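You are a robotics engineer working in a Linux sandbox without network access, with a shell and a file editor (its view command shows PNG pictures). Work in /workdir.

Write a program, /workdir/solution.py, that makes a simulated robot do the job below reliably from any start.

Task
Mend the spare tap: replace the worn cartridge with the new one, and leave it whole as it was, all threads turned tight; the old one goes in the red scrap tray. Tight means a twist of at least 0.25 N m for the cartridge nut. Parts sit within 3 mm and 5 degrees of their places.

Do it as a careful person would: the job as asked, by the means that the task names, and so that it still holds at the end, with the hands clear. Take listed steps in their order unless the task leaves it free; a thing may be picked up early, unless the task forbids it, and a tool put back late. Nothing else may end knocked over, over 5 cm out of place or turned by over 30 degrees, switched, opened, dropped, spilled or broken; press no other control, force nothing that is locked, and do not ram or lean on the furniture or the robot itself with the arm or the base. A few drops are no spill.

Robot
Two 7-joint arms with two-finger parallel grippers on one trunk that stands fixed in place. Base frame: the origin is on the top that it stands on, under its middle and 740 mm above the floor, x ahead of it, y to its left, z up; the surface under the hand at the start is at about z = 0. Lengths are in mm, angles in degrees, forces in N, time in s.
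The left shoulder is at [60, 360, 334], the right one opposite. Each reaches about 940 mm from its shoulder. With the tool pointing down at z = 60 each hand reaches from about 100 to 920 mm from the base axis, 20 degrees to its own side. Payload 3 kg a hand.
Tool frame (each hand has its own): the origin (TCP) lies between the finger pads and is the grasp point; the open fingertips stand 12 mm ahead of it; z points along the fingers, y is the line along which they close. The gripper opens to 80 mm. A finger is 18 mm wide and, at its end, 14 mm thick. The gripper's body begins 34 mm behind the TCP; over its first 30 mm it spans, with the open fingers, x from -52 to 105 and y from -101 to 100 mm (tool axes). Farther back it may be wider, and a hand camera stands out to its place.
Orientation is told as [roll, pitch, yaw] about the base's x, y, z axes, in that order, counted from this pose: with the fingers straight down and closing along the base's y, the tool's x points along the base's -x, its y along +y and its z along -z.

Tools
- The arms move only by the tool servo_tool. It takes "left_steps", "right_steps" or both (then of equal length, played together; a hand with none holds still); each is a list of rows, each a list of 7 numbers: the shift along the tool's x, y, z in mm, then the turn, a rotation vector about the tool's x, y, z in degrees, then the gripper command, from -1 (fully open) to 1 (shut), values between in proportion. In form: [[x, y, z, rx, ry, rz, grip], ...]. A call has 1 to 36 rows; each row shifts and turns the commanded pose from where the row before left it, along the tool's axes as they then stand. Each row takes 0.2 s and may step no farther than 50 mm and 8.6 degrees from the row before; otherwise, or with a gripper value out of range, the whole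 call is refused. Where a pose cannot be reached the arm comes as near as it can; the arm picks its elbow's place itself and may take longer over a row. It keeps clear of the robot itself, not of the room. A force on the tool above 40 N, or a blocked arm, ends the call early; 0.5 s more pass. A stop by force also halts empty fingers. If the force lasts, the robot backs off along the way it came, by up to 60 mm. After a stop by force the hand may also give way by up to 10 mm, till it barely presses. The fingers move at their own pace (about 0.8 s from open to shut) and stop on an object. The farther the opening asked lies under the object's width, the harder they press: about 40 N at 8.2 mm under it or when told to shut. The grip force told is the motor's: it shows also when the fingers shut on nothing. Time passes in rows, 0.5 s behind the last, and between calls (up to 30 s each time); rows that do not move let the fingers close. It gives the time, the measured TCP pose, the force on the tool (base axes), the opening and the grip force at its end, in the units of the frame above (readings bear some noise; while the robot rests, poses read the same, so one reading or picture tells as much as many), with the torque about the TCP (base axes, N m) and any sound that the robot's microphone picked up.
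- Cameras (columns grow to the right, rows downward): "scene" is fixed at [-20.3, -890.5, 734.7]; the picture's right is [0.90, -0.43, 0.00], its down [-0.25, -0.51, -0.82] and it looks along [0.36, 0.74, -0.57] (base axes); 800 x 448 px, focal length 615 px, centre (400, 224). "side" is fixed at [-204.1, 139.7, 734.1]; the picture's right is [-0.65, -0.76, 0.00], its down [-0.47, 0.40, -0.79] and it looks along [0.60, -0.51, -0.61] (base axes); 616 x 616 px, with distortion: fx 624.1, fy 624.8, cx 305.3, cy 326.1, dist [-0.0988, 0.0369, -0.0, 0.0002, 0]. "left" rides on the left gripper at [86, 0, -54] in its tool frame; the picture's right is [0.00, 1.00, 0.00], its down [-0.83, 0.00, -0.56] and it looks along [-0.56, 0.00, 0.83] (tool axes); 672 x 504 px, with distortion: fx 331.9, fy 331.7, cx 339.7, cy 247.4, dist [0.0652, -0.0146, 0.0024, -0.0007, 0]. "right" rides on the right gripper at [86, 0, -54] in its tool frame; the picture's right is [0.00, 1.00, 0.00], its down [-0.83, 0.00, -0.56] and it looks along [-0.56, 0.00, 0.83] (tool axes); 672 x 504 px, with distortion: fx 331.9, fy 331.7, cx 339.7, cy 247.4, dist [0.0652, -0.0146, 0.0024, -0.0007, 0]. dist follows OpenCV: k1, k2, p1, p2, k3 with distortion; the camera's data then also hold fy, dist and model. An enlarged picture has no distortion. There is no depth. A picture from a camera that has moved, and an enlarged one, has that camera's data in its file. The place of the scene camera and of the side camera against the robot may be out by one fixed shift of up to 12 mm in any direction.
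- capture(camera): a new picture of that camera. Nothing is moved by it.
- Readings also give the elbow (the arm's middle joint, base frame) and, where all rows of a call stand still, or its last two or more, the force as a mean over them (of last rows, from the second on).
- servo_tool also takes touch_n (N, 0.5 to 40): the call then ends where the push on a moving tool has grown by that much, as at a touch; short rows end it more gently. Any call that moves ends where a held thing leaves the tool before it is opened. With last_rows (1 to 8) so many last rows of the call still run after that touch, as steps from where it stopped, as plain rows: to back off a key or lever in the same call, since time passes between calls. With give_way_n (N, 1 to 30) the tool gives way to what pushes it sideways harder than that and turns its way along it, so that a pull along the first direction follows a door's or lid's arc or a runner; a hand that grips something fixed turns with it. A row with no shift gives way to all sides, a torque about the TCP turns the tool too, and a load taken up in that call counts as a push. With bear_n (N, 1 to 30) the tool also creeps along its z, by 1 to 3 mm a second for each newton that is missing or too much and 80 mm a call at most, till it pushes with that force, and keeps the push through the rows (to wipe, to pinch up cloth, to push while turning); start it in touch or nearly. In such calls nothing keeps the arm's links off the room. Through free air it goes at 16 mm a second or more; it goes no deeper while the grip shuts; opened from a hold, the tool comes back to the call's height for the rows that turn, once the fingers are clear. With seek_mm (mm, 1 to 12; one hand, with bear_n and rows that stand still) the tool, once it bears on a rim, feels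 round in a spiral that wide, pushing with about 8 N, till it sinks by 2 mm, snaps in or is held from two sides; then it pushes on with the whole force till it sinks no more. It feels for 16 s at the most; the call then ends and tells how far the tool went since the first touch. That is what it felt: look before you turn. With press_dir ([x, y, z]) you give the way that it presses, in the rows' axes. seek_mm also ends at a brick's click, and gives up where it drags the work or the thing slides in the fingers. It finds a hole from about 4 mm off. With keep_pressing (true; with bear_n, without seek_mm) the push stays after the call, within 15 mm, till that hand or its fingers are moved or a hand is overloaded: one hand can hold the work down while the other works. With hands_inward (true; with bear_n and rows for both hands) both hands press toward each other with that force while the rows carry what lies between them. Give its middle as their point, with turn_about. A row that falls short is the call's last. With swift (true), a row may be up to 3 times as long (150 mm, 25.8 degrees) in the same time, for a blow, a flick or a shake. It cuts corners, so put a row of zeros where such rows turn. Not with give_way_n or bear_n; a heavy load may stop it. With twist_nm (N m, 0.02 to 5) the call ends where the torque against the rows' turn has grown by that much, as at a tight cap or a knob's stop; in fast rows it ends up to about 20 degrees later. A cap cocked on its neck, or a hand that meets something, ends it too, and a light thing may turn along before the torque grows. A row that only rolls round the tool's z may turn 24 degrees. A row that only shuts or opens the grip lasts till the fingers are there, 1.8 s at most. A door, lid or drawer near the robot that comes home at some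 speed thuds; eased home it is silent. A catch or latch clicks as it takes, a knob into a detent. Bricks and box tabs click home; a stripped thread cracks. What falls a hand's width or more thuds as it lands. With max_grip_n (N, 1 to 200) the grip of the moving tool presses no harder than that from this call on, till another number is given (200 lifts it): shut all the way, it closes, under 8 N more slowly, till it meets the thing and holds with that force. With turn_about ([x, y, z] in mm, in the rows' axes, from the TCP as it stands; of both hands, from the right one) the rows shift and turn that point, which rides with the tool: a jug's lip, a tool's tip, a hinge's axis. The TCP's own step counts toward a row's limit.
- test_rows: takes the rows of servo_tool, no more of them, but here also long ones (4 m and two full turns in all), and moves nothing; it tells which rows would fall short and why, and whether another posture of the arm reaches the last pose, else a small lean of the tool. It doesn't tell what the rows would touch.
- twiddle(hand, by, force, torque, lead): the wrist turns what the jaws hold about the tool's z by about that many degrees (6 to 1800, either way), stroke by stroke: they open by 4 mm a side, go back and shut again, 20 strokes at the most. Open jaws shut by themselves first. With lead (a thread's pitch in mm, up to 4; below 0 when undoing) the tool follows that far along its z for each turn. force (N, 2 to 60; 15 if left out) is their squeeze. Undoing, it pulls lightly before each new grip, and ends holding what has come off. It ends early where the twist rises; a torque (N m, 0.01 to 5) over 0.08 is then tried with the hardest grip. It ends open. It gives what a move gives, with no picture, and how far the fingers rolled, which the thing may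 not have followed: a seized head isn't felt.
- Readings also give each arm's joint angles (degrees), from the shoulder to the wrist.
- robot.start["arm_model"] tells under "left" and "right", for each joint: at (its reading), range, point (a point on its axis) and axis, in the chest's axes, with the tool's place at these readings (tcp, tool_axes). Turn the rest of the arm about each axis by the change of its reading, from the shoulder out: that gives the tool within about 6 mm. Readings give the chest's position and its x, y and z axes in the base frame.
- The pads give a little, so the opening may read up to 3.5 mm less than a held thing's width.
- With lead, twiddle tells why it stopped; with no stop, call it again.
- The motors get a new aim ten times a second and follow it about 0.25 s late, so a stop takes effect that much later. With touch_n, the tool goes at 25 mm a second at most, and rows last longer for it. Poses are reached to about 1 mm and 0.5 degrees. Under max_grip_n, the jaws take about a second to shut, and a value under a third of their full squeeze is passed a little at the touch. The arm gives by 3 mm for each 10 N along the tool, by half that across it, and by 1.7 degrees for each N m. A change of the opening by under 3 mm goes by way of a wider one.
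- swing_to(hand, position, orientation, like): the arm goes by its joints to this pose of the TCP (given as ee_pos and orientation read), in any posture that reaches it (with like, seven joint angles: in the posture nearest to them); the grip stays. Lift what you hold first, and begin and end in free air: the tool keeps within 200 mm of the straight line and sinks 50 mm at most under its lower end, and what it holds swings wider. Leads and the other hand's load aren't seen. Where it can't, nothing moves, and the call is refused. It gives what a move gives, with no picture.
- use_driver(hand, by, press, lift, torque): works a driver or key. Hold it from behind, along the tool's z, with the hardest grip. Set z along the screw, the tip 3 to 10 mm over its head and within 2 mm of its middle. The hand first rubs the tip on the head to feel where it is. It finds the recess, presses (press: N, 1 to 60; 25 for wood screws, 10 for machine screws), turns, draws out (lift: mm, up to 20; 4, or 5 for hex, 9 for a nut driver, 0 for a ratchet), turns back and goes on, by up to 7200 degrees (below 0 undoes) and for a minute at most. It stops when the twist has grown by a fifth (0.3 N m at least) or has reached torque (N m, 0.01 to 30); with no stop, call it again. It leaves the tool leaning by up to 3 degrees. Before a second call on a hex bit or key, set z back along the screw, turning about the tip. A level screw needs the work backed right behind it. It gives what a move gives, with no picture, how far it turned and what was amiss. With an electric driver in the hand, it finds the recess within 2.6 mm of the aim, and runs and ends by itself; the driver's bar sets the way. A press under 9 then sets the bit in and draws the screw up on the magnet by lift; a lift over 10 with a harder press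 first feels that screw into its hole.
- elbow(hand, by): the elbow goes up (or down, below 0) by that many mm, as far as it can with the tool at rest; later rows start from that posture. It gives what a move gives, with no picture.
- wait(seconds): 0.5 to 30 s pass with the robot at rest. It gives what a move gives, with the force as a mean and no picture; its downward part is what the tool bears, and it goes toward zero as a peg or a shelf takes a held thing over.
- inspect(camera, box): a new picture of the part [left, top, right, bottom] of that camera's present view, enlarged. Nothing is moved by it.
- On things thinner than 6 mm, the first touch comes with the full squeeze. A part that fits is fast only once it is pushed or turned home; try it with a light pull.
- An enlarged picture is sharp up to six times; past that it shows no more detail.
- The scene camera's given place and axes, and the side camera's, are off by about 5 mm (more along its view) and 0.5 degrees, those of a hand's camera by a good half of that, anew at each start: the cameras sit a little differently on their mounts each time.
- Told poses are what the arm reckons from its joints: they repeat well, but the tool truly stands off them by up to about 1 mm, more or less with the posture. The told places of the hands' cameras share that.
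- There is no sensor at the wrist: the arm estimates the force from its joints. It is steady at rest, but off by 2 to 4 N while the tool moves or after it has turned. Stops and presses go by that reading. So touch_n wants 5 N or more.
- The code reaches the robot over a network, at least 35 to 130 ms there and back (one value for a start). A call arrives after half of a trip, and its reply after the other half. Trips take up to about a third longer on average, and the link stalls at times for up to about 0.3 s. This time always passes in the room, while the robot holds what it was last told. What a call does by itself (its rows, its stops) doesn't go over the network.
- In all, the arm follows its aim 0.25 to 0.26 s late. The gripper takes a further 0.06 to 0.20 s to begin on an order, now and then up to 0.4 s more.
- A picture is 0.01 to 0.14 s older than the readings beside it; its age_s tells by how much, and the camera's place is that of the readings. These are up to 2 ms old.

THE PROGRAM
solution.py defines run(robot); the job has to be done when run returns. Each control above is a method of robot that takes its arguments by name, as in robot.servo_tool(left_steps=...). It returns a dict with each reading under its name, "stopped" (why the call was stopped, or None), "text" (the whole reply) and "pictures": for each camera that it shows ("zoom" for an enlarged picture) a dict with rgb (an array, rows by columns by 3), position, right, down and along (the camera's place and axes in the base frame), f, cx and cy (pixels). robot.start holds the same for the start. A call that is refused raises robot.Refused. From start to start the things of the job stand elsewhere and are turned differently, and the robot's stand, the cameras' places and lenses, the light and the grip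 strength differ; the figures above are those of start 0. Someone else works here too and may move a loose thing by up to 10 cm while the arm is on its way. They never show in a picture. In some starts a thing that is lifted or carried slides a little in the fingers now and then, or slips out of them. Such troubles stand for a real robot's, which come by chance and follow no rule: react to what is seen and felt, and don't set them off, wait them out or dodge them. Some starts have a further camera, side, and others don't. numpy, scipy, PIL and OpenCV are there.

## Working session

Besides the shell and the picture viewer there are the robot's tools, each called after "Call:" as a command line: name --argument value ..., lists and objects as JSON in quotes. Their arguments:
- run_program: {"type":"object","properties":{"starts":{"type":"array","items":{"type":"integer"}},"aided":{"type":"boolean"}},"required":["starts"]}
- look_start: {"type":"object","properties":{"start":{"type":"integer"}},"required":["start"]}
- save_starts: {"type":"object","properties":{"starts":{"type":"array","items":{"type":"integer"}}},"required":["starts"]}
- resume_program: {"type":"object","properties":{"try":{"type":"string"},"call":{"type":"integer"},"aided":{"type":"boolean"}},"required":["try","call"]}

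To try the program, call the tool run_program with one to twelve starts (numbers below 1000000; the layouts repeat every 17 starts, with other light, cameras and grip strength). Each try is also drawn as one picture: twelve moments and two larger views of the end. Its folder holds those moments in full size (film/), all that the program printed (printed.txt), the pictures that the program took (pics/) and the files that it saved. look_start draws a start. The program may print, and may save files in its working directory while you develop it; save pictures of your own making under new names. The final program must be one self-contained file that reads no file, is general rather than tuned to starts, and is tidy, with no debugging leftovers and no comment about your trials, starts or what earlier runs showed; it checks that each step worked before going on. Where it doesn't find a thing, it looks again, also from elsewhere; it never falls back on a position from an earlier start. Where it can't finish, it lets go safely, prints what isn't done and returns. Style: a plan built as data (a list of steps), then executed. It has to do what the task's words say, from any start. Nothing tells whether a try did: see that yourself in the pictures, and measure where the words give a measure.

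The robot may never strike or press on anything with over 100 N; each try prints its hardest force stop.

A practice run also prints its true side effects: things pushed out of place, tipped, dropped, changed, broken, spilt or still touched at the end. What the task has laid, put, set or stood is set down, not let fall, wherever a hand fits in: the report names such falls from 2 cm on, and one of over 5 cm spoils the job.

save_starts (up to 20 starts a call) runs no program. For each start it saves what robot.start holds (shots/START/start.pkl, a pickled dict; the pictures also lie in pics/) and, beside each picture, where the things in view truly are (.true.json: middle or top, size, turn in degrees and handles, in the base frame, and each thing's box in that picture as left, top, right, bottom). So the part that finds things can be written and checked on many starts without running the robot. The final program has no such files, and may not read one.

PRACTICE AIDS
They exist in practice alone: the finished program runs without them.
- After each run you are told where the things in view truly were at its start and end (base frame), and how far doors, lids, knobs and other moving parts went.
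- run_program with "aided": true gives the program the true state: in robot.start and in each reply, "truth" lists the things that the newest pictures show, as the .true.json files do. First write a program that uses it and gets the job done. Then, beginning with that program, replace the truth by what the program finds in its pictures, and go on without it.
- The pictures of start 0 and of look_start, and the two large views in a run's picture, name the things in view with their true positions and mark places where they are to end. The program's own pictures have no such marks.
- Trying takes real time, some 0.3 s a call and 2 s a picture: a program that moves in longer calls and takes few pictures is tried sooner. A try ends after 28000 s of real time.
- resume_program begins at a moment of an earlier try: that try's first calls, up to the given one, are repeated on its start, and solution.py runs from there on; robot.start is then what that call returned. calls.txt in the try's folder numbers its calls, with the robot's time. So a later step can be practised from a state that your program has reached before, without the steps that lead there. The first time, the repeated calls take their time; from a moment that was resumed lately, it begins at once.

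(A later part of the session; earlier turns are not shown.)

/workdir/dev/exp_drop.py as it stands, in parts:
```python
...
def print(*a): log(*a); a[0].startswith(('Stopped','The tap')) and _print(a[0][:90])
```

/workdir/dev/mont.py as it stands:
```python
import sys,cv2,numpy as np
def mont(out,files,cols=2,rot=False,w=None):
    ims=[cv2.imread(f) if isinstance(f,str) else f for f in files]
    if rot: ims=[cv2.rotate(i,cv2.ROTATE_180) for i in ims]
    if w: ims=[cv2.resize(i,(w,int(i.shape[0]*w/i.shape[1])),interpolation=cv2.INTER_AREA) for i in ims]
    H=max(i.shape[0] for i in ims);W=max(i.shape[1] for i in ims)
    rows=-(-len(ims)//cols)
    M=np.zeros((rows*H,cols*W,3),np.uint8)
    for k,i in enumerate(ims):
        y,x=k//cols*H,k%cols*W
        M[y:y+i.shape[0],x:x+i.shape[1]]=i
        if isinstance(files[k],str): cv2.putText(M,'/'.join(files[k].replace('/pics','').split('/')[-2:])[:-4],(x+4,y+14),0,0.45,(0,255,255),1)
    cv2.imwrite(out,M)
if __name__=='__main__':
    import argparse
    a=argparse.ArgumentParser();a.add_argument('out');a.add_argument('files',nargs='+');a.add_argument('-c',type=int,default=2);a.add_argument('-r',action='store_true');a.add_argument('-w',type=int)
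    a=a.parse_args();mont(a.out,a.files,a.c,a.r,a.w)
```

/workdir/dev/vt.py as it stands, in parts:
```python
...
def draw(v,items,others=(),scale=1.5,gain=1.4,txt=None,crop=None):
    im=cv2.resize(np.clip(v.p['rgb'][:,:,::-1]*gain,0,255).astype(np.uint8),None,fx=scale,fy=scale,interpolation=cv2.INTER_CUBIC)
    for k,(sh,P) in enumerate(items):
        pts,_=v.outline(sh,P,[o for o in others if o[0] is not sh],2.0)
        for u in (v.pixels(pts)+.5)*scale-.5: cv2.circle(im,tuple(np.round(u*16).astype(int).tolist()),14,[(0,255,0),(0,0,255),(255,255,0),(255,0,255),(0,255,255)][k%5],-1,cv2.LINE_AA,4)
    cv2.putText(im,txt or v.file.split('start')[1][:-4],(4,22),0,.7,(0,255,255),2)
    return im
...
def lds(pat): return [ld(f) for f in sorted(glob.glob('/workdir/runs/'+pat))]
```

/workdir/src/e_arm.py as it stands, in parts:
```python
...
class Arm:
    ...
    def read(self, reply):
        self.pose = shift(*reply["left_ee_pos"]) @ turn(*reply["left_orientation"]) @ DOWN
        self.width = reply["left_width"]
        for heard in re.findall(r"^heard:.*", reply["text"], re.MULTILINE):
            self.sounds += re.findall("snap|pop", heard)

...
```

Call:
run_program --starts '[29,27,47,33,18,37,38,41,42,48]' --aided true

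```text
start 29: the program ran to its end; ended at 510 s after 306 calls; force stops 0; side effects: none; picture: runs/028_start29/film.png
truly, at the start (base frame, mm): new cartridge middle [236.0, -22.0, 33.0], turned 32.0 degrees; tap dome middle [285.0, -150.0, 84.0], turned -90.0 degrees; spare tap lever middle [313.0, -150.0, 121.0], turned -90.0 degrees; red scrap tray top [340.0, -9.0, 4.0], turned 93.0 degrees; pink baby bottle middle [440.0, -501.0, 53.0], turned -105.0 degrees; leaflet middle [548.0, -171.0, 133.0], turned -83.0 degrees; teal baby t-shirt middle [489.0, 198.0, 25.0], its own corners (two of the hem, then the upper outer ends) [[540.0, 258.0, 6.0], [534.0, 233.0, 5.0], [573.0, 179.0, 9.0], [473.0, 236.0, 10.0]], the middle of its top edge [441.0, 192.0, 9.0], 29% lying open; blue baby bottle middle [350.0, -501.0, 53.0], turned -80.0 degrees; laundry tray middle [405.0, 195.0, 18.0], turned -90.0 degrees; scrap tray middle [340.0, -9.0, 13.0], turned -87.0 degrees; orange baby t-shirt middle [315.0, 208.0, 23.0], its own corners (two of the hem, then the upper outer ends) [[318.0, 193.0, 9.0], [325.0, 212.0, 5.0], [258.0, 269.0, 5.0], [395.0, 214.0, 5.0]], the middle of its top edge [303.0, 109.0, 6.0], 29% lying open; yellow baby bottle middle [260.0, -501.0, 53.0], turned -70.0 degrees; leaflet middle [624.0, -736.0, 133.0], turned -90.0 degrees
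truly, at the end (base frame, mm): new cartridge middle [284.0, -150.0, 91.0], turned -89.0 degrees; tap dome middle [285.0, -150.0, 84.0], turned 178.0 degrees; spare tap lever middle [313.0, -150.0, 121.0], turned -90.0 degrees; worn cartridge middle [340.0, -5.0, 37.0], turned -90.0 degrees; red scrap tray top [340.0, -9.0, 4.0], turned 93.0 degrees; leaflet middle [548.0, -171.0, 133.0], turned -83.0 degrees; scrap tray middle [340.0, -9.0, 13.0], turned -87.0 degrees; orange baby t-shirt middle [315.0, 208.0, 23.0], its own corners (two of the hem, then the upper outer ends) [[318.0, 193.0, 9.0], [325.0, 212.0, 5.0], [258.0, 269.0, 5.0], [395.0, 214.0, 5.0]], the middle of its top edge [303.0, 109.0, 6.0], 29% lying open; laundry tray middle [405.0, 195.0, 18.0], turned -90.0 degrees; teal baby t-shirt middle [489.0, 198.0, 25.0], its own corners (two of the hem, then the upper outer ends) [[540.0, 258.0, 6.0], [534.0, 233.0, 5.0], [573.0, 179.0, 9.0], [473.0, 236.0, 10.0]], the middle of its top edge [441.0, 192.0, 9.0], 29% lying open
The tap is mended.

start 27: the program ran to its end; ended at 546 s after 340 calls; force stops 0; side effects: none; picture: runs/028_start27/film.png
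truly, at the start (base frame, mm): new cartridge middle [186.0, -153.0, 33.0], turned -166.0 degrees; tap dome middle [285.0, -300.0, 84.0], turned -90.0 degrees; spare tap lever middle [313.0, -300.0, 121.0], turned -90.0 degrees; red scrap tray top [350.0, -161.0, 4.0], turned 117.0 degrees; teal baby t-shirt middle [489.0, 48.0, 25.0], its own corners (two of the hem, then the upper outer ends) [[540.0, 108.0, 6.0], [534.0, 83.0, 5.0], [573.0, 30.0, 9.0], [473.0, 86.0, 10.0]], the middle of its top edge [441.0, 42.0, 9.0], 29% lying open; pink baby bottle middle [440.0, -651.0, 53.0], turned -105.0 degrees; blue baby bottle middle [350.0, -651.0, 53.0], turned -80.0 degrees; leaflet middle [599.0, -323.0, 133.0], turned -96.0 degrees; laundry tray middle [405.0, 45.0, 18.0], turned -90.0 degrees; yellow baby bottle middle [260.0, -651.0, 53.0], turned -70.0 degrees; scrap tray middle [350.0, -161.0, 13.0], turned -63.0 degrees; orange baby t-shirt middle [315.0, 59.0, 23.0], its own corners (two of the hem, then the upper outer ends) [[318.0, 44.0, 9.0], [325.0, 62.0, 5.0], [257.0, 119.0, 5.0], [395.0, 64.0, 5.0]], the middle of its top edge [303.0, -41.0, 6.0], 29% lying open
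truly, at the end (base frame, mm): new cartridge middle [284.0, -300.0, 91.0], turned -90.0 degrees; tap dome middle [285.0, -300.0, 84.0], turned 165.0 degrees; spare tap lever middle [313.0, -300.0, 121.0], turned -91.0 degrees; worn cartridge middle [351.0, -162.0, 37.0], turned -90.0 degrees; red scrap tray top [350.0, -161.0, 4.0], turned 117.0 degrees; scrap tray middle [350.0, -161.0, 13.0], turned -63.0 degrees; leaflet middle [599.0, -323.0, 133.0], turned -96.0 degrees; teal baby t-shirt middle [489.0, 48.0, 25.0], its own corners (two of the hem, then the upper outer ends) [[540.0, 108.0, 6.0], [534.0, 83.0, 5.0], [573.0, 30.0, 9.0], [473.0, 86.0, 10.0]], the middle of its top edge [441.0, 42.0, 9.0], 29% lying open; laundry tray middle [405.0, 45.0, 18.0], turned -90.0 degrees; orange baby t-shirt middle [315.0, 59.0, 23.0], its own corners (two of the hem, then the upper outer ends) [[318.0, 44.0, 9.0], [325.0, 62.0, 5.0], [257.0, 119.0, 5.0], [395.0, 64.0, 5.0]], the middle of its top edge [303.0, -41.0, 6.0], 29% lying open
  new cartridge: it is not where it was expected
    found new cartridge [244.3, -111.9, 0.0] yaw -72.5 tilt 0.0
The tap is mended.

start 47: the program ran to its end; ended at 914 s after 618 calls; force stops 0; side effects: none; picture: runs/028_start47/film.png
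truly, at the start (base frame, mm): new cartridge middle [131.0, -156.0, 33.0], turned -28.0 degrees; tap dome middle [185.0, -250.0, 84.0], turned -90.0 degrees; spare tap lever middle [213.0, -250.0, 121.0], turned -90.0 degrees; red scrap tray top [244.0, -107.0, 4.0], turned 75.0 degrees; leaflet middle [454.0, -254.0, 133.0], turned -88.0 degrees; pink baby bottle middle [340.0, -601.0, 53.0], turned -105.0 degrees; blue baby bottle middle [250.0, -601.0, 53.0], turned -80.0 degrees; teal baby t-shirt middle [389.0, 98.0, 25.0], its own corners (two of the hem, then the upper outer ends) [[440.0, 158.0, 6.0], [434.0, 133.0, 5.0], [473.0, 80.0, 9.0], [373.0, 136.0, 10.0]], the middle of its top edge [341.0, 92.0, 9.0], 29% lying open; yellow baby bottle middle [160.0, -601.0, 53.0], turned -70.0 degrees; scrap tray middle [244.0, -107.0, 13.0], turned -105.0 degrees; laundry tray middle [305.0, 95.0, 18.0], turned -90.0 degrees
truly, at the end (base frame, mm): new cartridge middle [184.0, -250.0, 91.0], turned -90.0 degrees; tap dome middle [185.0, -250.0, 84.0], turned 131.0 degrees; spare tap lever middle [213.0, -250.0, 121.0], turned -90.0 degrees; worn cartridge middle [242.0, -106.0, 37.0], turned -90.0 degrees; red scrap tray top [244.0, -107.0, 4.0], turned 75.0 degrees; leaflet middle [454.0, -254.0, 133.0], turned -88.0 degrees; scrap tray middle [244.0, -107.0, 13.0], turned -105.0 degrees; orange baby t-shirt middle [215.0, 108.0, 23.0], its own corners (two of the hem, then the upper outer ends) [[218.0, 94.0, 9.0], [225.0, 112.0, 5.0], [157.0, 169.0, 5.0], [295.0, 114.0, 5.0]], the middle of its top edge [203.0, 9.0, 6.0], 29% lying open; laundry tray middle [305.0, 95.0, 18.0], turned -90.0 degrees; teal baby t-shirt middle [389.0, 98.0, 25.0], its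 own corners (two of the hem, then the upper outer ends) [[440.0, 158.0, 6.0], [434.0, 133.0, 5.0], [473.0, 80.0, 9.0], [373.0, 136.0, 10.0]], the middle of its top edge [341.0, 92.0, 9.0], 29% lying open
  dome: stopped in row 9 (left hand): the held thing left the tool; the commanded pose is now the measured one
    found dome [185.8, -250.3, 62.0] yaw 179.9 tilt 0.0
  lever: it is not where it was expected
    found lever [212.1, -344.1, 0.0] yaw -62.3 tilt 0.0
  lever: it was hemmed in, and has been pushed out
    found lever [260.0, -320.7, 0.0] yaw -73.4 tilt 0.0
  lever: it stopped 16 mm short of its seat
The tap is mended.

start 33: the program ran to its end; ended at 802 s after 530 calls; force stops 0; side effects: none; picture: runs/028_start33/film.png
truly, at the start (base frame, mm): new cartridge middle [86.0, -229.0, 33.0], turned 58.0 degrees; tap dome middle [185.0, -250.0, 84.0], turned -90.0 degrees; spare tap lever middle [213.0, -250.0, 121.0], turned -90.0 degrees; red scrap tray top [284.0, -107.0, 4.0], turned 99.0 degrees; leaflet middle [504.0, -265.0, 133.0], turned -90.0 degrees; pink baby bottle middle [340.0, -601.0, 53.0], turned -105.0 degrees; blue baby bottle middle [250.0, -601.0, 53.0], turned -80.0 degrees; teal baby t-shirt middle [389.0, 98.0, 25.0], its own corners (two of the hem, then the upper outer ends) [[440.0, 158.0, 6.0], [434.0, 133.0, 5.0], [473.0, 80.0, 9.0], [373.0, 136.0, 10.0]], the middle of its top edge [341.0, 92.0, 9.0], 29% lying open; scrap tray middle [284.0, -107.0, 13.0], turned -81.0 degrees; yellow baby bottle middle [160.0, -601.0, 53.0], turned -70.0 degrees; leaflet middle [524.0, -836.0, 133.0], turned -90.0 degrees
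truly, at the end (base frame, mm): new cartridge middle [183.0, -251.0, 91.0], turned -90.0 degrees; tap dome middle [185.0, -250.0, 84.0], turned 101.0 degrees; spare tap lever middle [213.0, -250.0, 121.0], turned -91.0 degrees; worn cartridge middle [285.0, -106.0, 37.0], turned -90.0 degrees; red scrap tray top [284.0, -107.0, 4.0], turned 99.0 degrees; leaflet middle [504.0, -265.0, 133.0], turned -90.0 degrees; scrap tray middle [284.0, -107.0, 13.0], turned -81.0 degrees; teal baby t-shirt middle [389.0, 98.0, 25.0], its own corners (two of the hem, then the upper outer ends) [[440.0, 158.0, 6.0], [434.0, 133.0, 5.0], [473.0, 80.0, 9.0], [373.0, 136.0, 10.0]], the middle of its top edge [341.0, 92.0, 9.0], 29% lying open; laundry tray middle [305.0, 95.0, 18.0], turned -90.0 degrees; orange baby t-shirt middle [215.0, 108.0, 23.0], its own corners (two of the hem, then the upper outer ends) [[218.0, 94.0, 9.0], [225.0, 112.0, 5.0], [157.0, 169.0, 5.0], [295.0, 114.0, 5.0]], the middle of its top edge [203.0, 9.0, 6.0], 29% lying open
    found new cartridge [96.6, -160.4, 0.0] yaw 116.8 tilt 0.0
The tap is mended.

start 18: the program ran to its end; ended at 489 s after 309 calls; force stops 0; side effects: none; picture: runs/028_start18/film.png
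truly, at the start (base frame, mm): new cartridge middle [255.0, -49.0, 33.0], turned -4.0 degrees; tap dome middle [235.0, -200.0, 84.0], turned -90.0 degrees; spare tap lever middle [263.0, -200.0, 121.0], turned -90.0 degrees; red scrap tray top [354.0, -112.0, 4.0], turned 164.0 degrees; leaflet middle [557.0, -234.0, 133.0], turned -91.0 degrees; pink baby bottle middle [390.0, -551.0, 53.0], turned -105.0 degrees; blue baby bottle middle [300.0, -551.0, 53.0], turned -80.0 degrees; teal baby t-shirt middle [439.0, 148.0, 25.0], its own corners (two of the hem, then the upper outer ends) [[490.0, 208.0, 6.0], [484.0, 183.0, 5.0], [523.0, 130.0, 9.0], [423.0, 186.0, 10.0]], the middle of its top edge [391.0, 142.0, 9.0], 29% lying open; scrap tray middle [354.0, -112.0, 13.0], turned -16.0 degrees; yellow baby bottle middle [210.0, -551.0, 53.0], turned -70.0 degrees; laundry tray middle [355.0, 145.0, 18.0], turned -90.0 degrees
truly, at the end (base frame, mm): new cartridge middle [233.0, -200.0, 91.0], turned -90.0 degrees; tap dome middle [235.0, -200.0, 84.0], turned -167.0 degrees; spare tap lever middle [263.0, -200.0, 121.0], turned -91.0 degrees; worn cartridge middle [355.0, -111.0, 37.0], turned -90.0 degrees; red scrap tray top [354.0, -112.0, 4.0], turned 164.0 degrees; leaflet middle [557.0, -234.0, 133.0], turned -91.0 degrees; scrap tray middle [354.0, -112.0, 13.0], turned -16.0 degrees; teal baby t-shirt middle [439.0, 148.0, 25.0], its own corners (two of the hem, then the upper outer ends) [[490.0, 208.0, 6.0], [484.0, 183.0, 5.0], [523.0, 130.0, 9.0], [423.0, 186.0, 10.0]], the middle of its top edge [391.0, 142.0, 9.0], 29% lying open
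The tap is mended.

start 37: the program ran to its end; ended at 1235 s after 692 calls; force stops 1, the hardest at 40 N; side effects: none; picture: runs/028_start37/film.png
truly, at the start (base frame, mm): new cartridge middle [305.0, -112.0, 33.0], turned -67.0 degrees; tap dome middle [285.0, -250.0, 84.0], turned -90.0 degrees; spare tap lever middle [313.0, -250.0, 121.0], turned -90.0 degrees; red scrap tray top [403.0, -178.0, 4.0], turned 95.0 degrees; blue baby bottle middle [350.0, -601.0, 53.0], turned -80.0 degrees; leaflet middle [592.0, -256.0, 133.0], turned -88.0 degrees; pink baby bottle middle [440.0, -601.0, 53.0], turned -105.0 degrees; yellow baby bottle middle [260.0, -601.0, 53.0], turned -70.0 degrees; teal baby t-shirt middle [489.0, 98.0, 25.0], its own corners (two of the hem, then the upper outer ends) [[540.0, 158.0, 6.0], [534.0, 133.0, 5.0], [573.0, 80.0, 9.0], [473.0, 136.0, 10.0]], the middle of its top edge [441.0, 92.0, 9.0], 29% lying open; scrap tray middle [403.0, -178.0, 13.0], turned -85.0 degrees; laundry tray middle [405.0, 95.0, 18.0], turned -90.0 degrees; bottle nipple middle [285.0, -701.0, 19.0], turned -90.0 degrees; orange baby t-shirt middle [315.0, 109.0, 23.0], its own corners (two of the hem, then the upper outer ends) [[318.0, 94.0, 9.0], [325.0, 112.0, 5.0], [257.0, 169.0, 5.0], [395.0, 114.0, 5.0]], the middle of its top edge [303.0, 9.0, 6.0], 29% lying open
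truly, at the end (base frame, mm): new cartridge middle [284.0, -250.0, 91.0], turned -90.0 degrees; tap dome middle [285.0, -250.0, 84.0], turned -33.0 degrees; spare tap lever middle [313.0, -250.0, 121.0], turned -90.0 degrees; worn cartridge middle [166.0, -132.0, 17.0], turned -73.0 degrees; red scrap tray top [297.0, -17.0, 23.0], turned 83.0 degrees; scrap tray middle [297.0, -20.0, 31.0], turned -97.0 degrees; orange baby t-shirt middle [312.0, 152.0, 23.0], its own corners (two of the hem, then the upper outer ends) [[314.0, 137.0, 8.0], [323.0, 154.0, 5.0], [262.0, 218.0, 5.0], [392.0, 149.0, 5.0]], the middle of its top edge [289.0, 54.0, 6.0], 28% lying open; laundry tray middle [401.0, 128.0, 18.0], turned -97.0 degrees; teal baby t-shirt middle [485.0, 122.0, 25.0], its own corners (two of the hem, then the upper outer ends) [[542.0, 176.0, 6.0], [533.0, 152.0, 5.0], [566.0, 93.0, 9.0], [473.0, 162.0, 10.0]], the middle of its top edge [436.0, 121.0, 9.0], 28% lying open; leaflet middle [592.0, -256.0, 133.0], turned -88.0 degrees
  new cartridge: stopped in row 9 (left hand): the held thing left the tool; the commanded pose is now the mea
    found new cartridge [339.8, -202.2, 26.9] yaw -154.4 tilt 106.5
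  new cartridge: something is in its way
  new cartridge: something is in its way
  new cartridge: something is in its way
  new cartridge: something is in its way
  new cartridge: stopped in row 4 (left hand): the force on the tool passed its limit at 40 N (the readings ar
  scrap tray: it is not seen in its place
  lever: it is not seen in its place
  cartridge nut: it is not seen in its place
  worn cartridge: it is not seen in its place
    found scrap tray [302.0, 2.0, 0.0] yaw 85.0 tilt 0.0
    found lever [226.0, -137.6, 0.0] yaw 135.5 tilt 0.0
    found cartridge nut [391.7, -56.2, 0.0] yaw -0.0 tilt 0.0
    found worn cartridge [246.7, -65.1, 17.6] yaw -115.9 tilt 90.0
    found new cartridge [225.7, -93.8, 17.5] yaw 64.5 tilt 90.0
    found new cartridge [348.7, -98.7, 17.4] yaw -135.1 tilt 90.0
    found new cartridge [375.2, -152.0, 0.0] yaw 91.1 tilt 0.0
  scrap tray: it is not seen in its place
    found scrap tray [300.0, -6.0, 0.0] yaw 80.0 tilt 0.0
  dome: stopped in row 4 (left hand): the held thing left the tool; the commanded pose is now the measured one
    found dome [135.3, -99.5, 0.0] yaw 0.0 tilt 0.0
  worn cartridge: it is not where it was expected
    found worn cartridge [244.4, -75.6, 17.5] yaw -102.7 tilt 90.0
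  worn cartridge: the arm finds no way to a place for it
  worn cartridge: the arm finds no way to a place for it
  worn cartridge: the arm finds no way to a place for it
  worn cartridge: the arm finds no way to a place for it
  worn cartridge: the arm finds no way to a place for it
  worn cartridge: the arm finds no way to a place for it
  worn cartridge: the arm finds no way to a place for it
  worn cartridge: the arm finds no way to a place for it
  worn cartridge: the arm finds no way to a place for it
  worn cartridge: the arm finds no way to a place for it
  worn cartridge: the arm finds no way to a place for it
  worn cartridge: the arm finds no way to a place for it
  worn cartridge: the arm finds no way to a place for it
  worn cartridge: the arm finds no way to a place for it
  worn cartridge: the arm finds no way to a place for it
Stopped: the worn cartridge could not be put in its place. Not done: lift the hand clear and look the bench ov

start 38: the program ran to its end; ended at 578 s after 350 calls; force stops 0; side effects: none; picture: runs/028_start38/film.png
truly, at the start (base frame, mm): new cartridge middle [308.0, -289.0, 33.0], turned -57.0 degrees; tap dome middle [235.0, -200.0, 84.0], turned -90.0 degrees; spare tap lever middle [263.0, -200.0, 121.0], turned -90.0 degrees; red scrap tray top [294.0, -78.0, 4.0], turned -171.0 degrees; pink baby bottle middle [390.0, -551.0, 53.0], turned -105.0 degrees; blue baby bottle middle [300.0, -551.0, 53.0], turned -80.0 degrees; leaflet middle [487.0, -217.0, 133.0], turned -93.0 degrees; yellow baby bottle middle [210.0, -551.0, 53.0], turned -70.0 degrees; teal baby t-shirt middle [439.0, 148.0, 25.0], its own corners (two of the hem, then the upper outer ends) [[490.0, 208.0, 6.0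], [484.0, 183.0, 5.0], [523.0, 130.0, 9.0], [423.0, 186.0, 10.0]], the middle of its top edge [391.0, 142.0, 9.0], 29% lying open; leaflet middle [574.0, -786.0, 133.0], turned -90.0 degrees; scrap tray middle [294.0, -78.0, 13.0], turned 9.0 degrees; laundry tray middle [355.0, 145.0, 18.0], turned -90.0 degrees; bottle holder middle [350.0, -786.0, 18.0], turned -90.0 degrees; orange baby t-shirt middle [265.0, 159.0, 23.0], its own corners (two of the hem, then the upper outer ends) [[268.0, 144.0, 9.0], [275.0, 162.0, 5.0], [207.0, 219.0, 5.0], [345.0, 164.0, 5.0]], the middle of its top edge [253.0, 59.0, 6.0], 29% lying open
truly, at the end (base frame, mm): new cartridge middle [233.0, -199.0, 91.0], turned -89.0 degrees; tap dome middle [235.0, -200.0, 84.0], turned 162.0 degrees; spare tap lever middle [263.0, -200.0, 121.0], turned -90.0 degrees; worn cartridge middle [294.0, -77.0, 37.0], turned -90.0 degrees; red scrap tray top [294.0, -78.0, 4.0], turned -171.0 degrees; leaflet middle [487.0, -217.0, 133.0], turned -93.0 degrees; scrap tray middle [294.0, -78.0, 13.0], turned 9.0 degrees; laundry tray middle [355.0, 145.0, 18.0], turned -90.0 degrees; orange baby t-shirt middle [265.0, 159.0, 23.0], its own corners (two of the hem, then the upper outer ends) [[268.0, 144.0, 9.0], [275.0, 162.0, 5.0], [207.0, 219.0, 5.0], [345.0, 164.0, 5.0]], the middle of its top edge [253.0, 59.0, 6.0], 29% lying open; teal baby t-shirt middle [439.0, 148.0, 25.0], its own corners (two of the hem, then the upper outer ends) [[490.0, 208.0, 6.0], [484.0, 183.0, 5.0], [523.0, 130.0, 9.0], [423.0, 186.0, 10.0]], the middle of its top edge [391.0, 142.0, 9.0], 29% lying open
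  lever: the fingers met something on the way to it
    found lever [115.0, -77.9, 0.0] yaw -50.7 tilt 0.0
The tap is mended.

start 41: the program ran to its end; ended at 484 s after 305 calls; force stops 0; side effects: none; picture: runs/028_start41/film.png
truly, at the start (base frame, mm): new cartridge middle [123.0, -158.0, 33.0], turned -46.0 degrees; tap dome middle [285.0, -300.0, 84.0], turned -90.0 degrees; spare tap lever middle [313.0, -300.0, 121.0], turned -90.0 degrees; red scrap tray top [368.0, -181.0, 4.0], turned 35.0 degrees; leaflet middle [609.0, -333.0, 133.0], turned -88.0 degrees; teal baby t-shirt middle [489.0, 48.0, 25.0], its own corners (two of the hem, then the upper outer ends) [[540.0, 108.0, 6.0], [534.0, 83.0, 5.0], [573.0, 30.0, 9.0], [473.0, 86.0, 10.0]], the middle of its top edge [441.0, 42.0, 9.0], 29% lying open; blue baby bottle middle [350.0, -651.0, 53.0], turned -80.0 degrees; scrap tray middle [368.0, -181.0, 13.0], turned -145.0 degrees; yellow baby bottle middle [260.0, -651.0, 53.0], turned -70.0 degrees; pink baby bottle middle [440.0, -651.0, 53.0], turned -105.0 degrees; laundry tray middle [405.0, 45.0, 18.0], turned -90.0 degrees; orange baby t-shirt middle [315.0, 59.0, 23.0], its own corners (two of the hem, then the upper outer ends) [[318.0, 44.0, 9.0], [325.0, 62.0, 5.0], [257.0, 119.0, 5.0], [395.0, 64.0, 5.0]], the middle of its top edge [303.0, -41.0, 6.0], 29% lying open
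truly, at the end (base frame, mm): new cartridge middle [284.0, -300.0, 91.0], turned -90.0 degrees; tap dome middle [285.0, -300.0, 84.0], turned 151.0 degrees; spare tap lever middle [313.0, -301.0, 121.0], turned -92.0 degrees; worn cartridge middle [369.0, -180.0, 37.0], turned -89.0 degrees; scrap tray middle [368.0, -181.0, 13.0], turned -145.0 degrees; leaflet middle [609.0, -333.0, 133.0], turned -88.0 degrees
The tap is mended.

start 42: the program ran to its end; ended at 515 s after 306 calls; force stops 0; side effects: none; picture: runs/028_start42/film.png
truly, at the start (base frame, mm): new cartridge middle [223.0, -35.0, 33.0], turned 61.0 degrees; tap dome middle [285.0, -200.0, 84.0], turned -90.0 degrees; spare tap lever middle [313.0, -200.0, 121.0], turned -90.0 degrees; red scrap tray top [393.0, -86.0, 4.0], turned -62.0 degrees; pink baby bottle middle [440.0, -551.0, 53.0], turned -105.0 degrees; blue baby bottle middle [350.0, -551.0, 53.0], turned -80.0 degrees; leaflet middle [597.0, -230.0, 133.0], turned -92.0 degrees; yellow baby bottle middle [260.0, -551.0, 53.0], turned -70.0 degrees; leaflet middle [624.0, -786.0, 133.0], turned -90.0 degrees; teal baby t-shirt middle [489.0, 148.0, 25.0], its own corners (two of the hem, then the upper outer ends) [[540.0, 208.0, 6.0], [534.0, 183.0, 5.0], [573.0, 130.0, 9.0], [473.0, 186.0, 10.0]], the middle of its top edge [441.0, 142.0, 9.0], 29% lying open; bottle nipple middle [285.0, -651.0, 19.0], turned -90.0 degrees; scrap tray middle [393.0, -86.0, 13.0], turned 118.0 degrees
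truly, at the end (base frame, mm): new cartridge middle [284.0, -200.0, 91.0], turned -90.0 degrees; tap dome middle [285.0, -200.0, 84.0], turned 171.0 degrees; spare tap lever middle [313.0, -200.0, 121.0], turned -90.0 degrees; worn cartridge middle [393.0, -86.0, 37.0], turned -90.0 degrees; red scrap tray top [393.0, -86.0, 4.0], turned -62.0 degrees; leaflet middle [597.0, -230.0, 133.0], turned -92.0 degrees; scrap tray middle [393.0, -86.0, 13.0], turned 118.0 degrees; teal baby t-shirt middle [489.0, 148.0, 25.0], its own corners (two of the hem, then the upper outer ends) [[540.0, 208.0, 6.0], [534.0, 183.0, 5.0], [573.0, 130.0, 9.0], [473.0, 186.0, 10.0]], the middle of its top edge [441.0, 142.0, 9.0], 29% lying open; laundry tray middle [405.0, 145.0, 18.0], turned -90.0 degrees
The tap is mended.

start 48: the program ran to its end; ended at 506 s after 309 calls; force stops 0; side effects: none; picture: runs/028_start48/film.png
truly, at the start (base frame, mm): new cartridge middle [228.0, -294.0, 33.0], turned -90.0 degrees; tap dome middle [285.0, -200.0, 84.0], turned -90.0 degrees; spare tap lever middle [313.0, -200.0, 121.0], turned -90.0 degrees; red scrap tray top [389.0, -123.0, 4.0], turned 98.0 degrees; leaflet middle [615.0, -230.0, 133.0], turned -88.0 degrees; scrap tray middle [389.0, -123.0, 13.0], turned -82.0 degrees; blue baby bottle middle [350.0, -551.0, 53.0], turned -80.0 degrees; pink baby bottle middle [440.0, -551.0, 53.0], turned -105.0 degrees; yellow baby bottle middle [260.0, -551.0, 53.0], turned -70.0 degrees; teal baby t-shirt middle [489.0, 148.0, 25.0], its own corners (two of the hem, then the upper outer ends) [[540.0, 208.0, 6.0], [534.0, 183.0, 5.0], [573.0, 130.0, 9.0], [473.0, 186.0, 10.0]], the middle of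 its top edge [441.0, 142.0, 9.0], 29% lying open; laundry tray middle [405.0, 145.0, 18.0], turned -90.0 degrees; bottle nipple middle [285.0, -651.0, 19.0], turned -90.0 degrees; orange baby t-shirt middle [315.0, 159.0, 23.0], its own corners (two of the hem, then the upper outer ends) [[318.0, 144.0, 9.0], [325.0, 162.0, 5.0], [257.0, 219.0, 5.0], [395.0, 164.0, 5.0]], the middle of its top edge [303.0, 59.0, 6.0], 29% lying open; bottle nipple middle [285.0, -726.0, 19.0], turned -90.0 degrees
truly, at the end (base frame, mm): new cartridge middle [284.0, -200.0, 91.0], turned -90.0 degrees; tap dome middle [285.0, -200.0, 84.0], turned 170.0 degrees; spare tap lever middle [313.0, -200.0, 121.0], turned -91.0 degrees; worn cartridge middle [390.0, -124.0, 37.0], turned -90.0 degrees; red scrap tray top [389.0, -123.0, 4.0], turned 98.0 degrees; leaflet middle [615.0, -230.0, 133.0], turned -88.0 degrees; scrap tray middle [389.0, -123.0, 13.0], turned -82.0 degrees
The tap is mended.
```

```bash
cd /workdir; grep -v "? fails" runs/028_start37/log.txt | awk '/found new cartridge \[339/,/passed its limit/' | grep -v "recover" | cut -c1-175 | head -36; echo; grep -v "? fails" runs/028_start38/log.txt | grep -B8 "fingers met some" | cut -c1-260; grep -v "? fails" runs/028_start47/log.txt | grep -B8 -A10 "16 mm short" | cut -c1-170; python3 - <<'E'
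exec(open('/workdir/dev/vt.py').read())
V=[v for v in lds('028_start37/v*new_cart*') if int(v.file.split('/v')[1][:3])>25][:10]
print([v.file[-32:] for v in V])
V=[v for v in V if 'examine' not in v.file][1:4]
cv2.imwrite('/workdir/dev/o.png',np.hstack([draw(v,[],scale=.9,gain=1.1) for v in V]))
E
```

```text
    found new cartridge [339.8, -202.2, 26.9] yaw -154.4 tilt 106.5
      . move go_to 12  [331.2, -126.1, 77.4] [0.0, 42.6, 97.2] lag [-3.6, 60.1, -57.6] F [-1.0, -2.0, 0.0] Tz 0.01 w 79.6 0.0 ['clock: 360.2']
   picture 45 confirm new cartridge [([337.0, -171.0, 19.0], -7.0, 106)]
   locate new cartridge OK [339.8, -202.7, 26.9] yaw -154.4 tilt 106.5 share 0.84 ev 112 0.5s
      . fingers grasp 1  [331.2, -126.1, 77.4] [0.0, 42.6, 97.2] lag [0.6, 0.6, 0.3] F [-1.0, -1.0, 0.0] Tz 0.07 w 50.4 0.0 ['clock: 361.9']
      . move grasp 2  [332.8, -140.1, 61.6] [0.0, 42.5, 97.2] lag [2.2, -13.4, -15.5] F [-1.0, -0.0, -1.0] Tz 0.05 w 50.4 0.0 ['clock: 362.9']
      . feel grasp 13 {'touch_n': 9} [336.6, -173.4, 24.9] [0.0, 42.5, 97.2] lag [4.4, -32.8, -37.3] F [1.0, -0.0, 2.0] Tz -0.1 w 50.4 0.1 ['clock: 366.1']
      . fingers shut_on 1  [336.5, -173.2, 26.0] [0.0, 42.5, 97.2] lag [0.3, 1.0, 0.6] F [2.0, -1.0, 1.0] Tz -0.22 w 36.4 30.0 ['clock: 371.7']
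      . move lift 4  [336.2, -173.1, 55.5] [0.2, 42.5, 97.3] lag [-0.0, 1.1, 30.1] F [1.0, -0.0, -2.0] Tz -0.24 w 36.4 30.5 ['clock: 373.1']
      . move go_to 21  [211.7, -74.8, 77.4] [0.1, -36.0, 137.2] lag [-124.5, 99.2, 22.0] F [4.0, -0.0, -2.0] Tz 0.14 w 36.4 29.9 ['clock: 379.1']
   picture 46 hold new cartridge [([205.0, -70.0, 79.0], 79.0, 29)]
   locate new cartridge OK [214.4, -79.4, 49.6] yaw 177.2 tilt 27.9 share 0.77 ev 83 0.6s
   hold new cartridge [-22.5, 1.5, -18.6] yaw 58.7 tilt 64.0
      . move set_down 4  [213.5, -77.3, 55.8] [-0.6, -36.0, 137.6] lag [2.2, -2.1, -22.1] F [5.0, -1.0, 21.0] Tz 0.07 w 36.8 29.7 ['clock: 381.2']
      . feel set_down 5 {'touch_n': 7} [212.4, -75.5, 51.7] [-0.2, -36.1, 137.2] lag [1.0, -0.2, 2.0] F [-2.0, -0.0, -2.0] Tz -0.04 w 36.8 29.8 ['clock: 382.4', 'stopped in ro
      . feel set_down 5 {'touch_n': 7} [212.0, -75.3, 50.6] [-0.1, -35.7, 137.1] lag [0.6, -0.0, -1.1] F [1.0, 1.0, 0.0] Tz -0.03 w 36.8 29.6 ['clock: 383.6', 'stopped in row 
      . feel set_down 5 {'touch_n': 7} [212.0, -75.3, 50.6] [-0.1, -35.8, 137.1] lag [0.6, -0.0, -0.0] F [-0.0, -1.0, 2.0] Tz -0.05 w 36.8 30.5 ['clock: 384.6', 'stopped in ro
  new cartridge: something is in its way
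      . move go_to 36  [149.8, -22.6, 75.5] [0.3, -31.8, -63.2] lag [-61.3, 52.0, -99.3] F [-1.0, -1.0, 2.0] Tz 0.27 w 36.4 30.1 ['clock: 401.4']
   picture 47 hold new cartridge [([153.0, -29.0, 77.0], -124.0, 33)]
   locate new cartridge OK [147.2, -14.5, 49.1] yaw -21.5 tilt 35.4 share 0.78 ev 85 0.5s
   hold new cartridge [-21.1, 1.2, -18.0] yaw 61.9 tilt 67.2
      . move set_down 4  [148.6, -21.6, 51.0] [-0.2, -32.5, -63.1] lag [-1.3, 1.2, -24.7] F [0.0, 1.0, 18.0] Tz 0.27 w 36.8 29.3 ['clock: 403.4']
      . feel set_down 5 {'touch_n': 7} [148.5, -22.8, 48.4] [0.1, -32.3, -63.0] lag [-0.9, -0.4, 0.9] F [-1.0, 0.0, 0.0] Tz -0.07 w 36.8 30.0 ['clock: 404.6', 'stopped in row 
      . feel set_down 5 {'touch_n': 7} [148.7, -23.0, 48.4] [0.1, -32.3, -63.0] lag [-0.7, -0.6, -0.0] F [-2.0, -0.0, 1.0] Tz -0.04 w 36.8 29.9 ['clock: 405.6', 'stopped in ro
  new cartridge: something is in its way
      . move go_to 10  [276.5, -133.6, 76.3] [-0.1, -35.3, -42.9] lag [126.9, -111.2, -98.4] F [0.0, -3.0, -1.0] Tz 0.19 w 36.4 30.3 ['clock: 422.4']
   picture 48 hold new cartridge [([282.0, -138.0, 78.0], -103.0, 30)]
   locate new cartridge OK [272.7, -128.0, 49.6] yaw -3.0 tilt 32.0 share 0.78 ev 87 0.6s
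   hold new cartridge [-21.0, 1.6, -17.9] yaw 61.7 tilt 67.2
      . move set_down 4  [277.1, -133.2, 51.4] [-1.7, -35.9, -41.8] lag [0.8, 0.3, -25.0] F [3.0, 3.0, 13.0] Tz 0.25 w 36.8 29.9 ['clock: 424.5']
      . feel set_down 5 {'touch_n': 7} [277.7, -133.1, 47.4] [-2.8, -36.2, -41.2] lag [1.0, 0.5, -1.5] F [-0.0, 2.0, 6.0] Tz -0.27 w 37.2 29.9 ['clock: 426.1', 'stopped in row
      . feel set_down 5 {'touch_n': 7} [278.7, -133.4, 46.8] [-3.4, -36.2, -40.8] lag [2.0, 0.2, -0.6] F [-1.0, -2.0, 4.0] Tz 0.17 w 37.2 29.9 ['clock: 427.3', 'stopped in row
  new cartridge: something is in its way
      . move go_to 7  [307.9, -142.3, 75.4] [-0.4, -35.6, -51.7] lag [29.7, -12.1, -98.6] F [0.0, -0.0, -2.0] Tz 0.18 w 36.4 30.2 ['clock: 442.3']
   picture 49 hold new cartridge [([313.0, -148.0, 78.0], -111.0, 30)]

      . move go_to 36  [175.9, -79.9, 86.4] [0.4, 0.1, 154.1] lag [-96.1, 33.8, -275.6] F [-1.0, -0.0, -0.0] Tz -0.11 w 80.0 0.1 ['clock: 456.5']
      . move go_to 1  [176.0, -79.9, 86.5] [0.4, 0.1, 154.2] lag [-0.2, -0.1, 0.5] F [-1.0, -0.0, -1.0] Tz -0.11 w 80.0 0.0 ['clock: 457.3']
   picture 45 confirm lever [([196.0, -98.0, 13.0], -131.0, 0)]
   locate lever OK [175.4, -79.0, 0.0] yaw -40.6 tilt 0.0 share 0.77 ev 129 0.5s
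      . fingers grasp 1  [176.0, -79.9, 86.4] [0.4, 0.1, 154.2] lag [-0.2, -0.1, 0.4] F [-0.0, 0.0, -0.0] Tz -0.12 w 54.1 0.1 ['clock: 459.1']
      . move grasp 2  [175.0, -79.5, 65.8] [0.3, 0.1, 154.2] lag [-1.2, 0.3, -20.2] F [0.0, -1.0, -1.0] Tz 0.04 w 54.1 0.0 ['clock: 460.2']
      . feel grasp 13 {'touch_n': 9} [175.4, -79.7, 26.8] [0.5, 0.0, 154.2] lag [0.1, -0.6, -39.1] F [1.0, -1.0, 1.0] Tz -0.09 w 54.1 0.1 ['clock: 463.2', 'stopped in row 12 (left hand): the force on the tool changed by as much as was asked; the ']
      . feel grasp 3 {'touch_n': 9} [175.2, -80.1, 26.6] [0.5, 0.0, 154.1] lag [-0.2, -1.1, -0.2] F [-1.0, 1.0, 2.0] Tz 0.03 w 54.1 0.2 ['clock: 464.3', 'stopped in row 2 (left hand): the force on the tool changed by as much as was asked; the c']
  lever: the fingers met something on the way to it
      . move go_to 21  [186.1, -250.5, 165.1] [-0.2, -14.8, -165.4] lag [-73.3, 68.8, 119.1] F [-1.0, -2.0, -0.0] Tz -0.19 w 37.7 36.5 ['clock: 884.2']
   picture 67 hold lever [([214.0, -251.0, 162.0], -91.0, 0)]
   locate lever OK [187.1, -250.9, 150.5] yaw -1.2 tilt 0.7 share 0.73 ev 80 1.0s
   hold lever [-1.4, 0.2, -15.8] yaw 163.6 tilt 14.9
   seat lever [-0.2, 0.1, 0.0] yaw 0.0 tilt 0.0 share 0.52 stroke [-174. -104.]
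      . move put_on_tap 4  [188.3, -250.1, 145.2] [-0.2, -14.8, -164.1] lag [2.5, 0.2, -20.0] F [-1.0, -2.0, 0.0] Tz 0.06 w 37.7 35.3 ['clock: 887.0']
      . feel put_on_tap 7 {'touch_n': 10} [188.8, -250.4, 140.0] [-0.2, -14.8, -164.1] lag [0.8, -0.9, -4.7] F [1.0, -1.0, -1.0] Tz 0.07 w 37.7 35.9 ['clock: 888.4', 'sto
      . feel put_on_tap 6 {'touch_n': 10} [188.9, -250.4, 140.0] [-0.2, -14.8, -164.1] lag [0.9, -0.9, -0.0] F [1.0, 0.0, 1.0] Tz -0.07 w 37.7 36.8 ['clock: 889.5', 'stop
  lever: it stopped 16 mm short of its seat
      . recover persist 3  [188.8, -250.5, 140.0] [-0.2, -14.9, -164.1] lag [0.8, -1.0, -0.0] F [0.0, 0.0, 1.0] Tz -0.08 w 37.7 35.8 ['clock: 890.7']
      . move recover 4  [188.6, -250.1, 175.0] [-0.2, -14.8, -164.1] lag [0.6, -0.6, 35.0] F [1.0, 1.0, 1.0] Tz -0.38 w 37.7 36.0 ['clock: 892.1']
      . move go_to 3  [188.0, -248.9, 164.7] [-0.2, -14.8, -164.1] lag [-0.3, 0.9, -10.3] F [-0.0, -0.0, -1.0] Tz -0.16 w 37.7 35.6 ['clock: 893.4']
   picture 68 hold lever [([216.0, -249.0, 161.0], -90.0, 0)]
   locate lever OK [188.9, -249.5, 149.8] yaw -0.0 tilt 0.9 share 0.74 ev 81 1.0s
   hold lever [-4.5, 0.8, -14.2] yaw 163.7 tilt 14.2
   seat lever [-0.1, 0.2, 0.0] yaw 0.0 tilt 0.0 share 0.54 stroke [-174. -104.]
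      . move put_on_tap 4  [184.2, -249.6, 143.9] [0.7, -14.1, -164.3] lag [-3.9, -0.3, -20.8] F [-0.0, -0.0, 0.0] Tz -0.24 w 37.7 36.7 ['clock: 896.1']
      . feel put_on_tap 7 {'touch_n': 10} [184.7, -250.1, 124.4] [0.4, -14.3, -164.2] lag [0.6, -1.1, -19.5] F [3.0, -4.0, -0.0] Tz 0.23 w 37.7 36.3 ['clock: 898.2', 'hea
      . feel put_on_tap 2 {'touch_n': 10} [184.7, -250.1, 124.4] [0.3, -14.3, -164.2] lag [0.7, -1.2, -0.0] F [2.0, -3.0, -1.0] Tz -0.08 w 37.7 36.9 ['clock: 899.4', 'sto
['7/v033_confirm_new_cartridge.pkl', '7/v035_examine_new_cartridge.pkl', '7/v036_examine_new_cartridge.pkl', '7/v037_examine_new_cartridge.pkl', '37/v038_search_new_cartridge.pkl', '37/v039_search_new_cartridge.pkl', '37/v040_search_new_cartridge.pkl', '37/v041_search_new_cartridge.pkl', '7/v042_examine_new_cartridge.pkl', '7/v043_examine_new_cartridge.pkl']
```

```bash
cd /workdir; ls; ls runs | tail -30; wc -l src/*; ls runs/028_start37 | head -100
```

```text
__pycache__
dev
my
pics
runs
shots
solution.py
src
src_024
src_025
start0
024_start37
024_start40
024_start47
025_start1
025_start10
025_start12
025_start13
025_start16
025_start2
025_start3
025_start5
026_start1
026_start2
026_start3
027_start1
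027_start10
027_start12
027_start13
027_start16
027_start5
028_start18
028_start27
028_start29
028_start33
028_start37
028_start38
028_start41
028_start42
028_start47
028_start48
  132 src/a_geometry.py
  161 src/b_shapes.py
  122 src/c_things.py
  297 src/d_vision.py
  179 src/e_arm.py
  230 src/f_look.py
  300 src/g_hands.py
  263 src/h_job.py
 1684 total
calls.txt
clutter.npy
film
film.png
log.txt
pics
printed.txt
solution.py
v000_survey.pkl
v001_survey.pkl
v002_survey.pkl
v003_survey.pkl
v004_survey.pkl
v005_survey.pkl
v006_survey.pkl
v007_survey.pkl
v008_calib.pkl
v009_calib.pkl
v010_calib.pkl
v011_calib.pkl
v012_calib.pkl
v013_examine_new_cartridge.pkl
v014_examine_new_cartridge.pkl
v015_examine_new_cartridge.pkl
v016_bench.pkl
v017_confirm_lever.pkl
v018_hold_lever.pkl
v019_confirm_lever.pkl
v020_bench.pkl
v021_confirm_dome.pkl
v022_hold_dome.pkl
v023_confirm_dome.pkl
v024_bench.pkl
v025_confirm_cartridge_nut.pkl
v026_hold_cartridge_nut.pkl
v027_confirm_cartridge_nut.pkl
v028_bench.pkl
v029_confirm_worn_cartridge.pkl
v030_hold_worn_cartridge.pkl
v031_confirm_worn_cartridge.pkl
v032_bench.pkl
v033_confirm_new_cartridge.pkl
v034_bench.pkl
v035_examine_new_cartridge.pkl
v036_examine_new_cartridge.pkl
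v037_examine_new_cartridge.pkl
v038_search_new_cartridge.pkl
v039_search_new_cartridge.pkl
v040_search_new_cartridge.pkl
v041_search_new_cartridge.pkl
v042_examine_new_cartridge.pkl
v043_examine_new_cartridge.pkl
v044_examine_new_cartridge.pkl
v045_confirm_new_cartridge.pkl
v046_hold_new_cartridge.pkl
v047_hold_new_cartridge.pkl
v048_hold_new_cartridge.pkl
v049_hold_new_cartridge.pkl
v050_hold_new_cartridge.pkl
v051_bench.pkl
v052_search_scrap_tray.pkl
v053_search_scrap_tray.pkl
v054_search_scrap_tray.pkl
v055_search_scrap_tray.pkl
v056_examine_lever.pkl
v057_examine_lever.pkl
v058_examine_lever.pkl
v059_examine_cartridge_nut.pkl
v060_examine_cartridge_nut.pkl
v061_examine_cartridge_nut.pkl
v062_examine_worn_cartridge.pkl
v063_examine_worn_cartridge.pkl
v064_examine_worn_cartridge.pkl
v065_search_worn_cartridge.pkl
v066_search_worn_cartridge.pkl
v067_search_worn_cartridge.pkl
v068_search_worn_cartridge.pkl
v069_examine_worn_cartridge.pkl
v070_examine_worn_cartridge.pkl
v071_examine_worn_cartridge.pkl
v072_examine_worn_cartridge.pkl
v073_examine_worn_cartridge.pkl
v074_examine_worn_cartridge.pkl
v075_examine_new_cartridge.pkl
v076_examine_new_cartridge.pkl
v077_examine_new_cartridge.pkl
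v078_search_new_cartridge.pkl
v079_search_new_cartridge.pkl
v080_search_new_cartridge.pkl
v081_search_new_cartridge.pkl
v082_examine_new_cartridge.pkl
v083_examine_new_cartridge.pkl
v084_examine_new_cartridge.pkl
v085_confirm_new_cartridge.pkl
v086_hold_new_cartridge.pkl
v087_confirm_new_cartridge.pkl
v088_examine_new_cartridge.pkl
v089_examine_new_cartridge.pkl
v090_examine_new_cartridge.pkl
v091_confirm_new_cartridge.pkl
```

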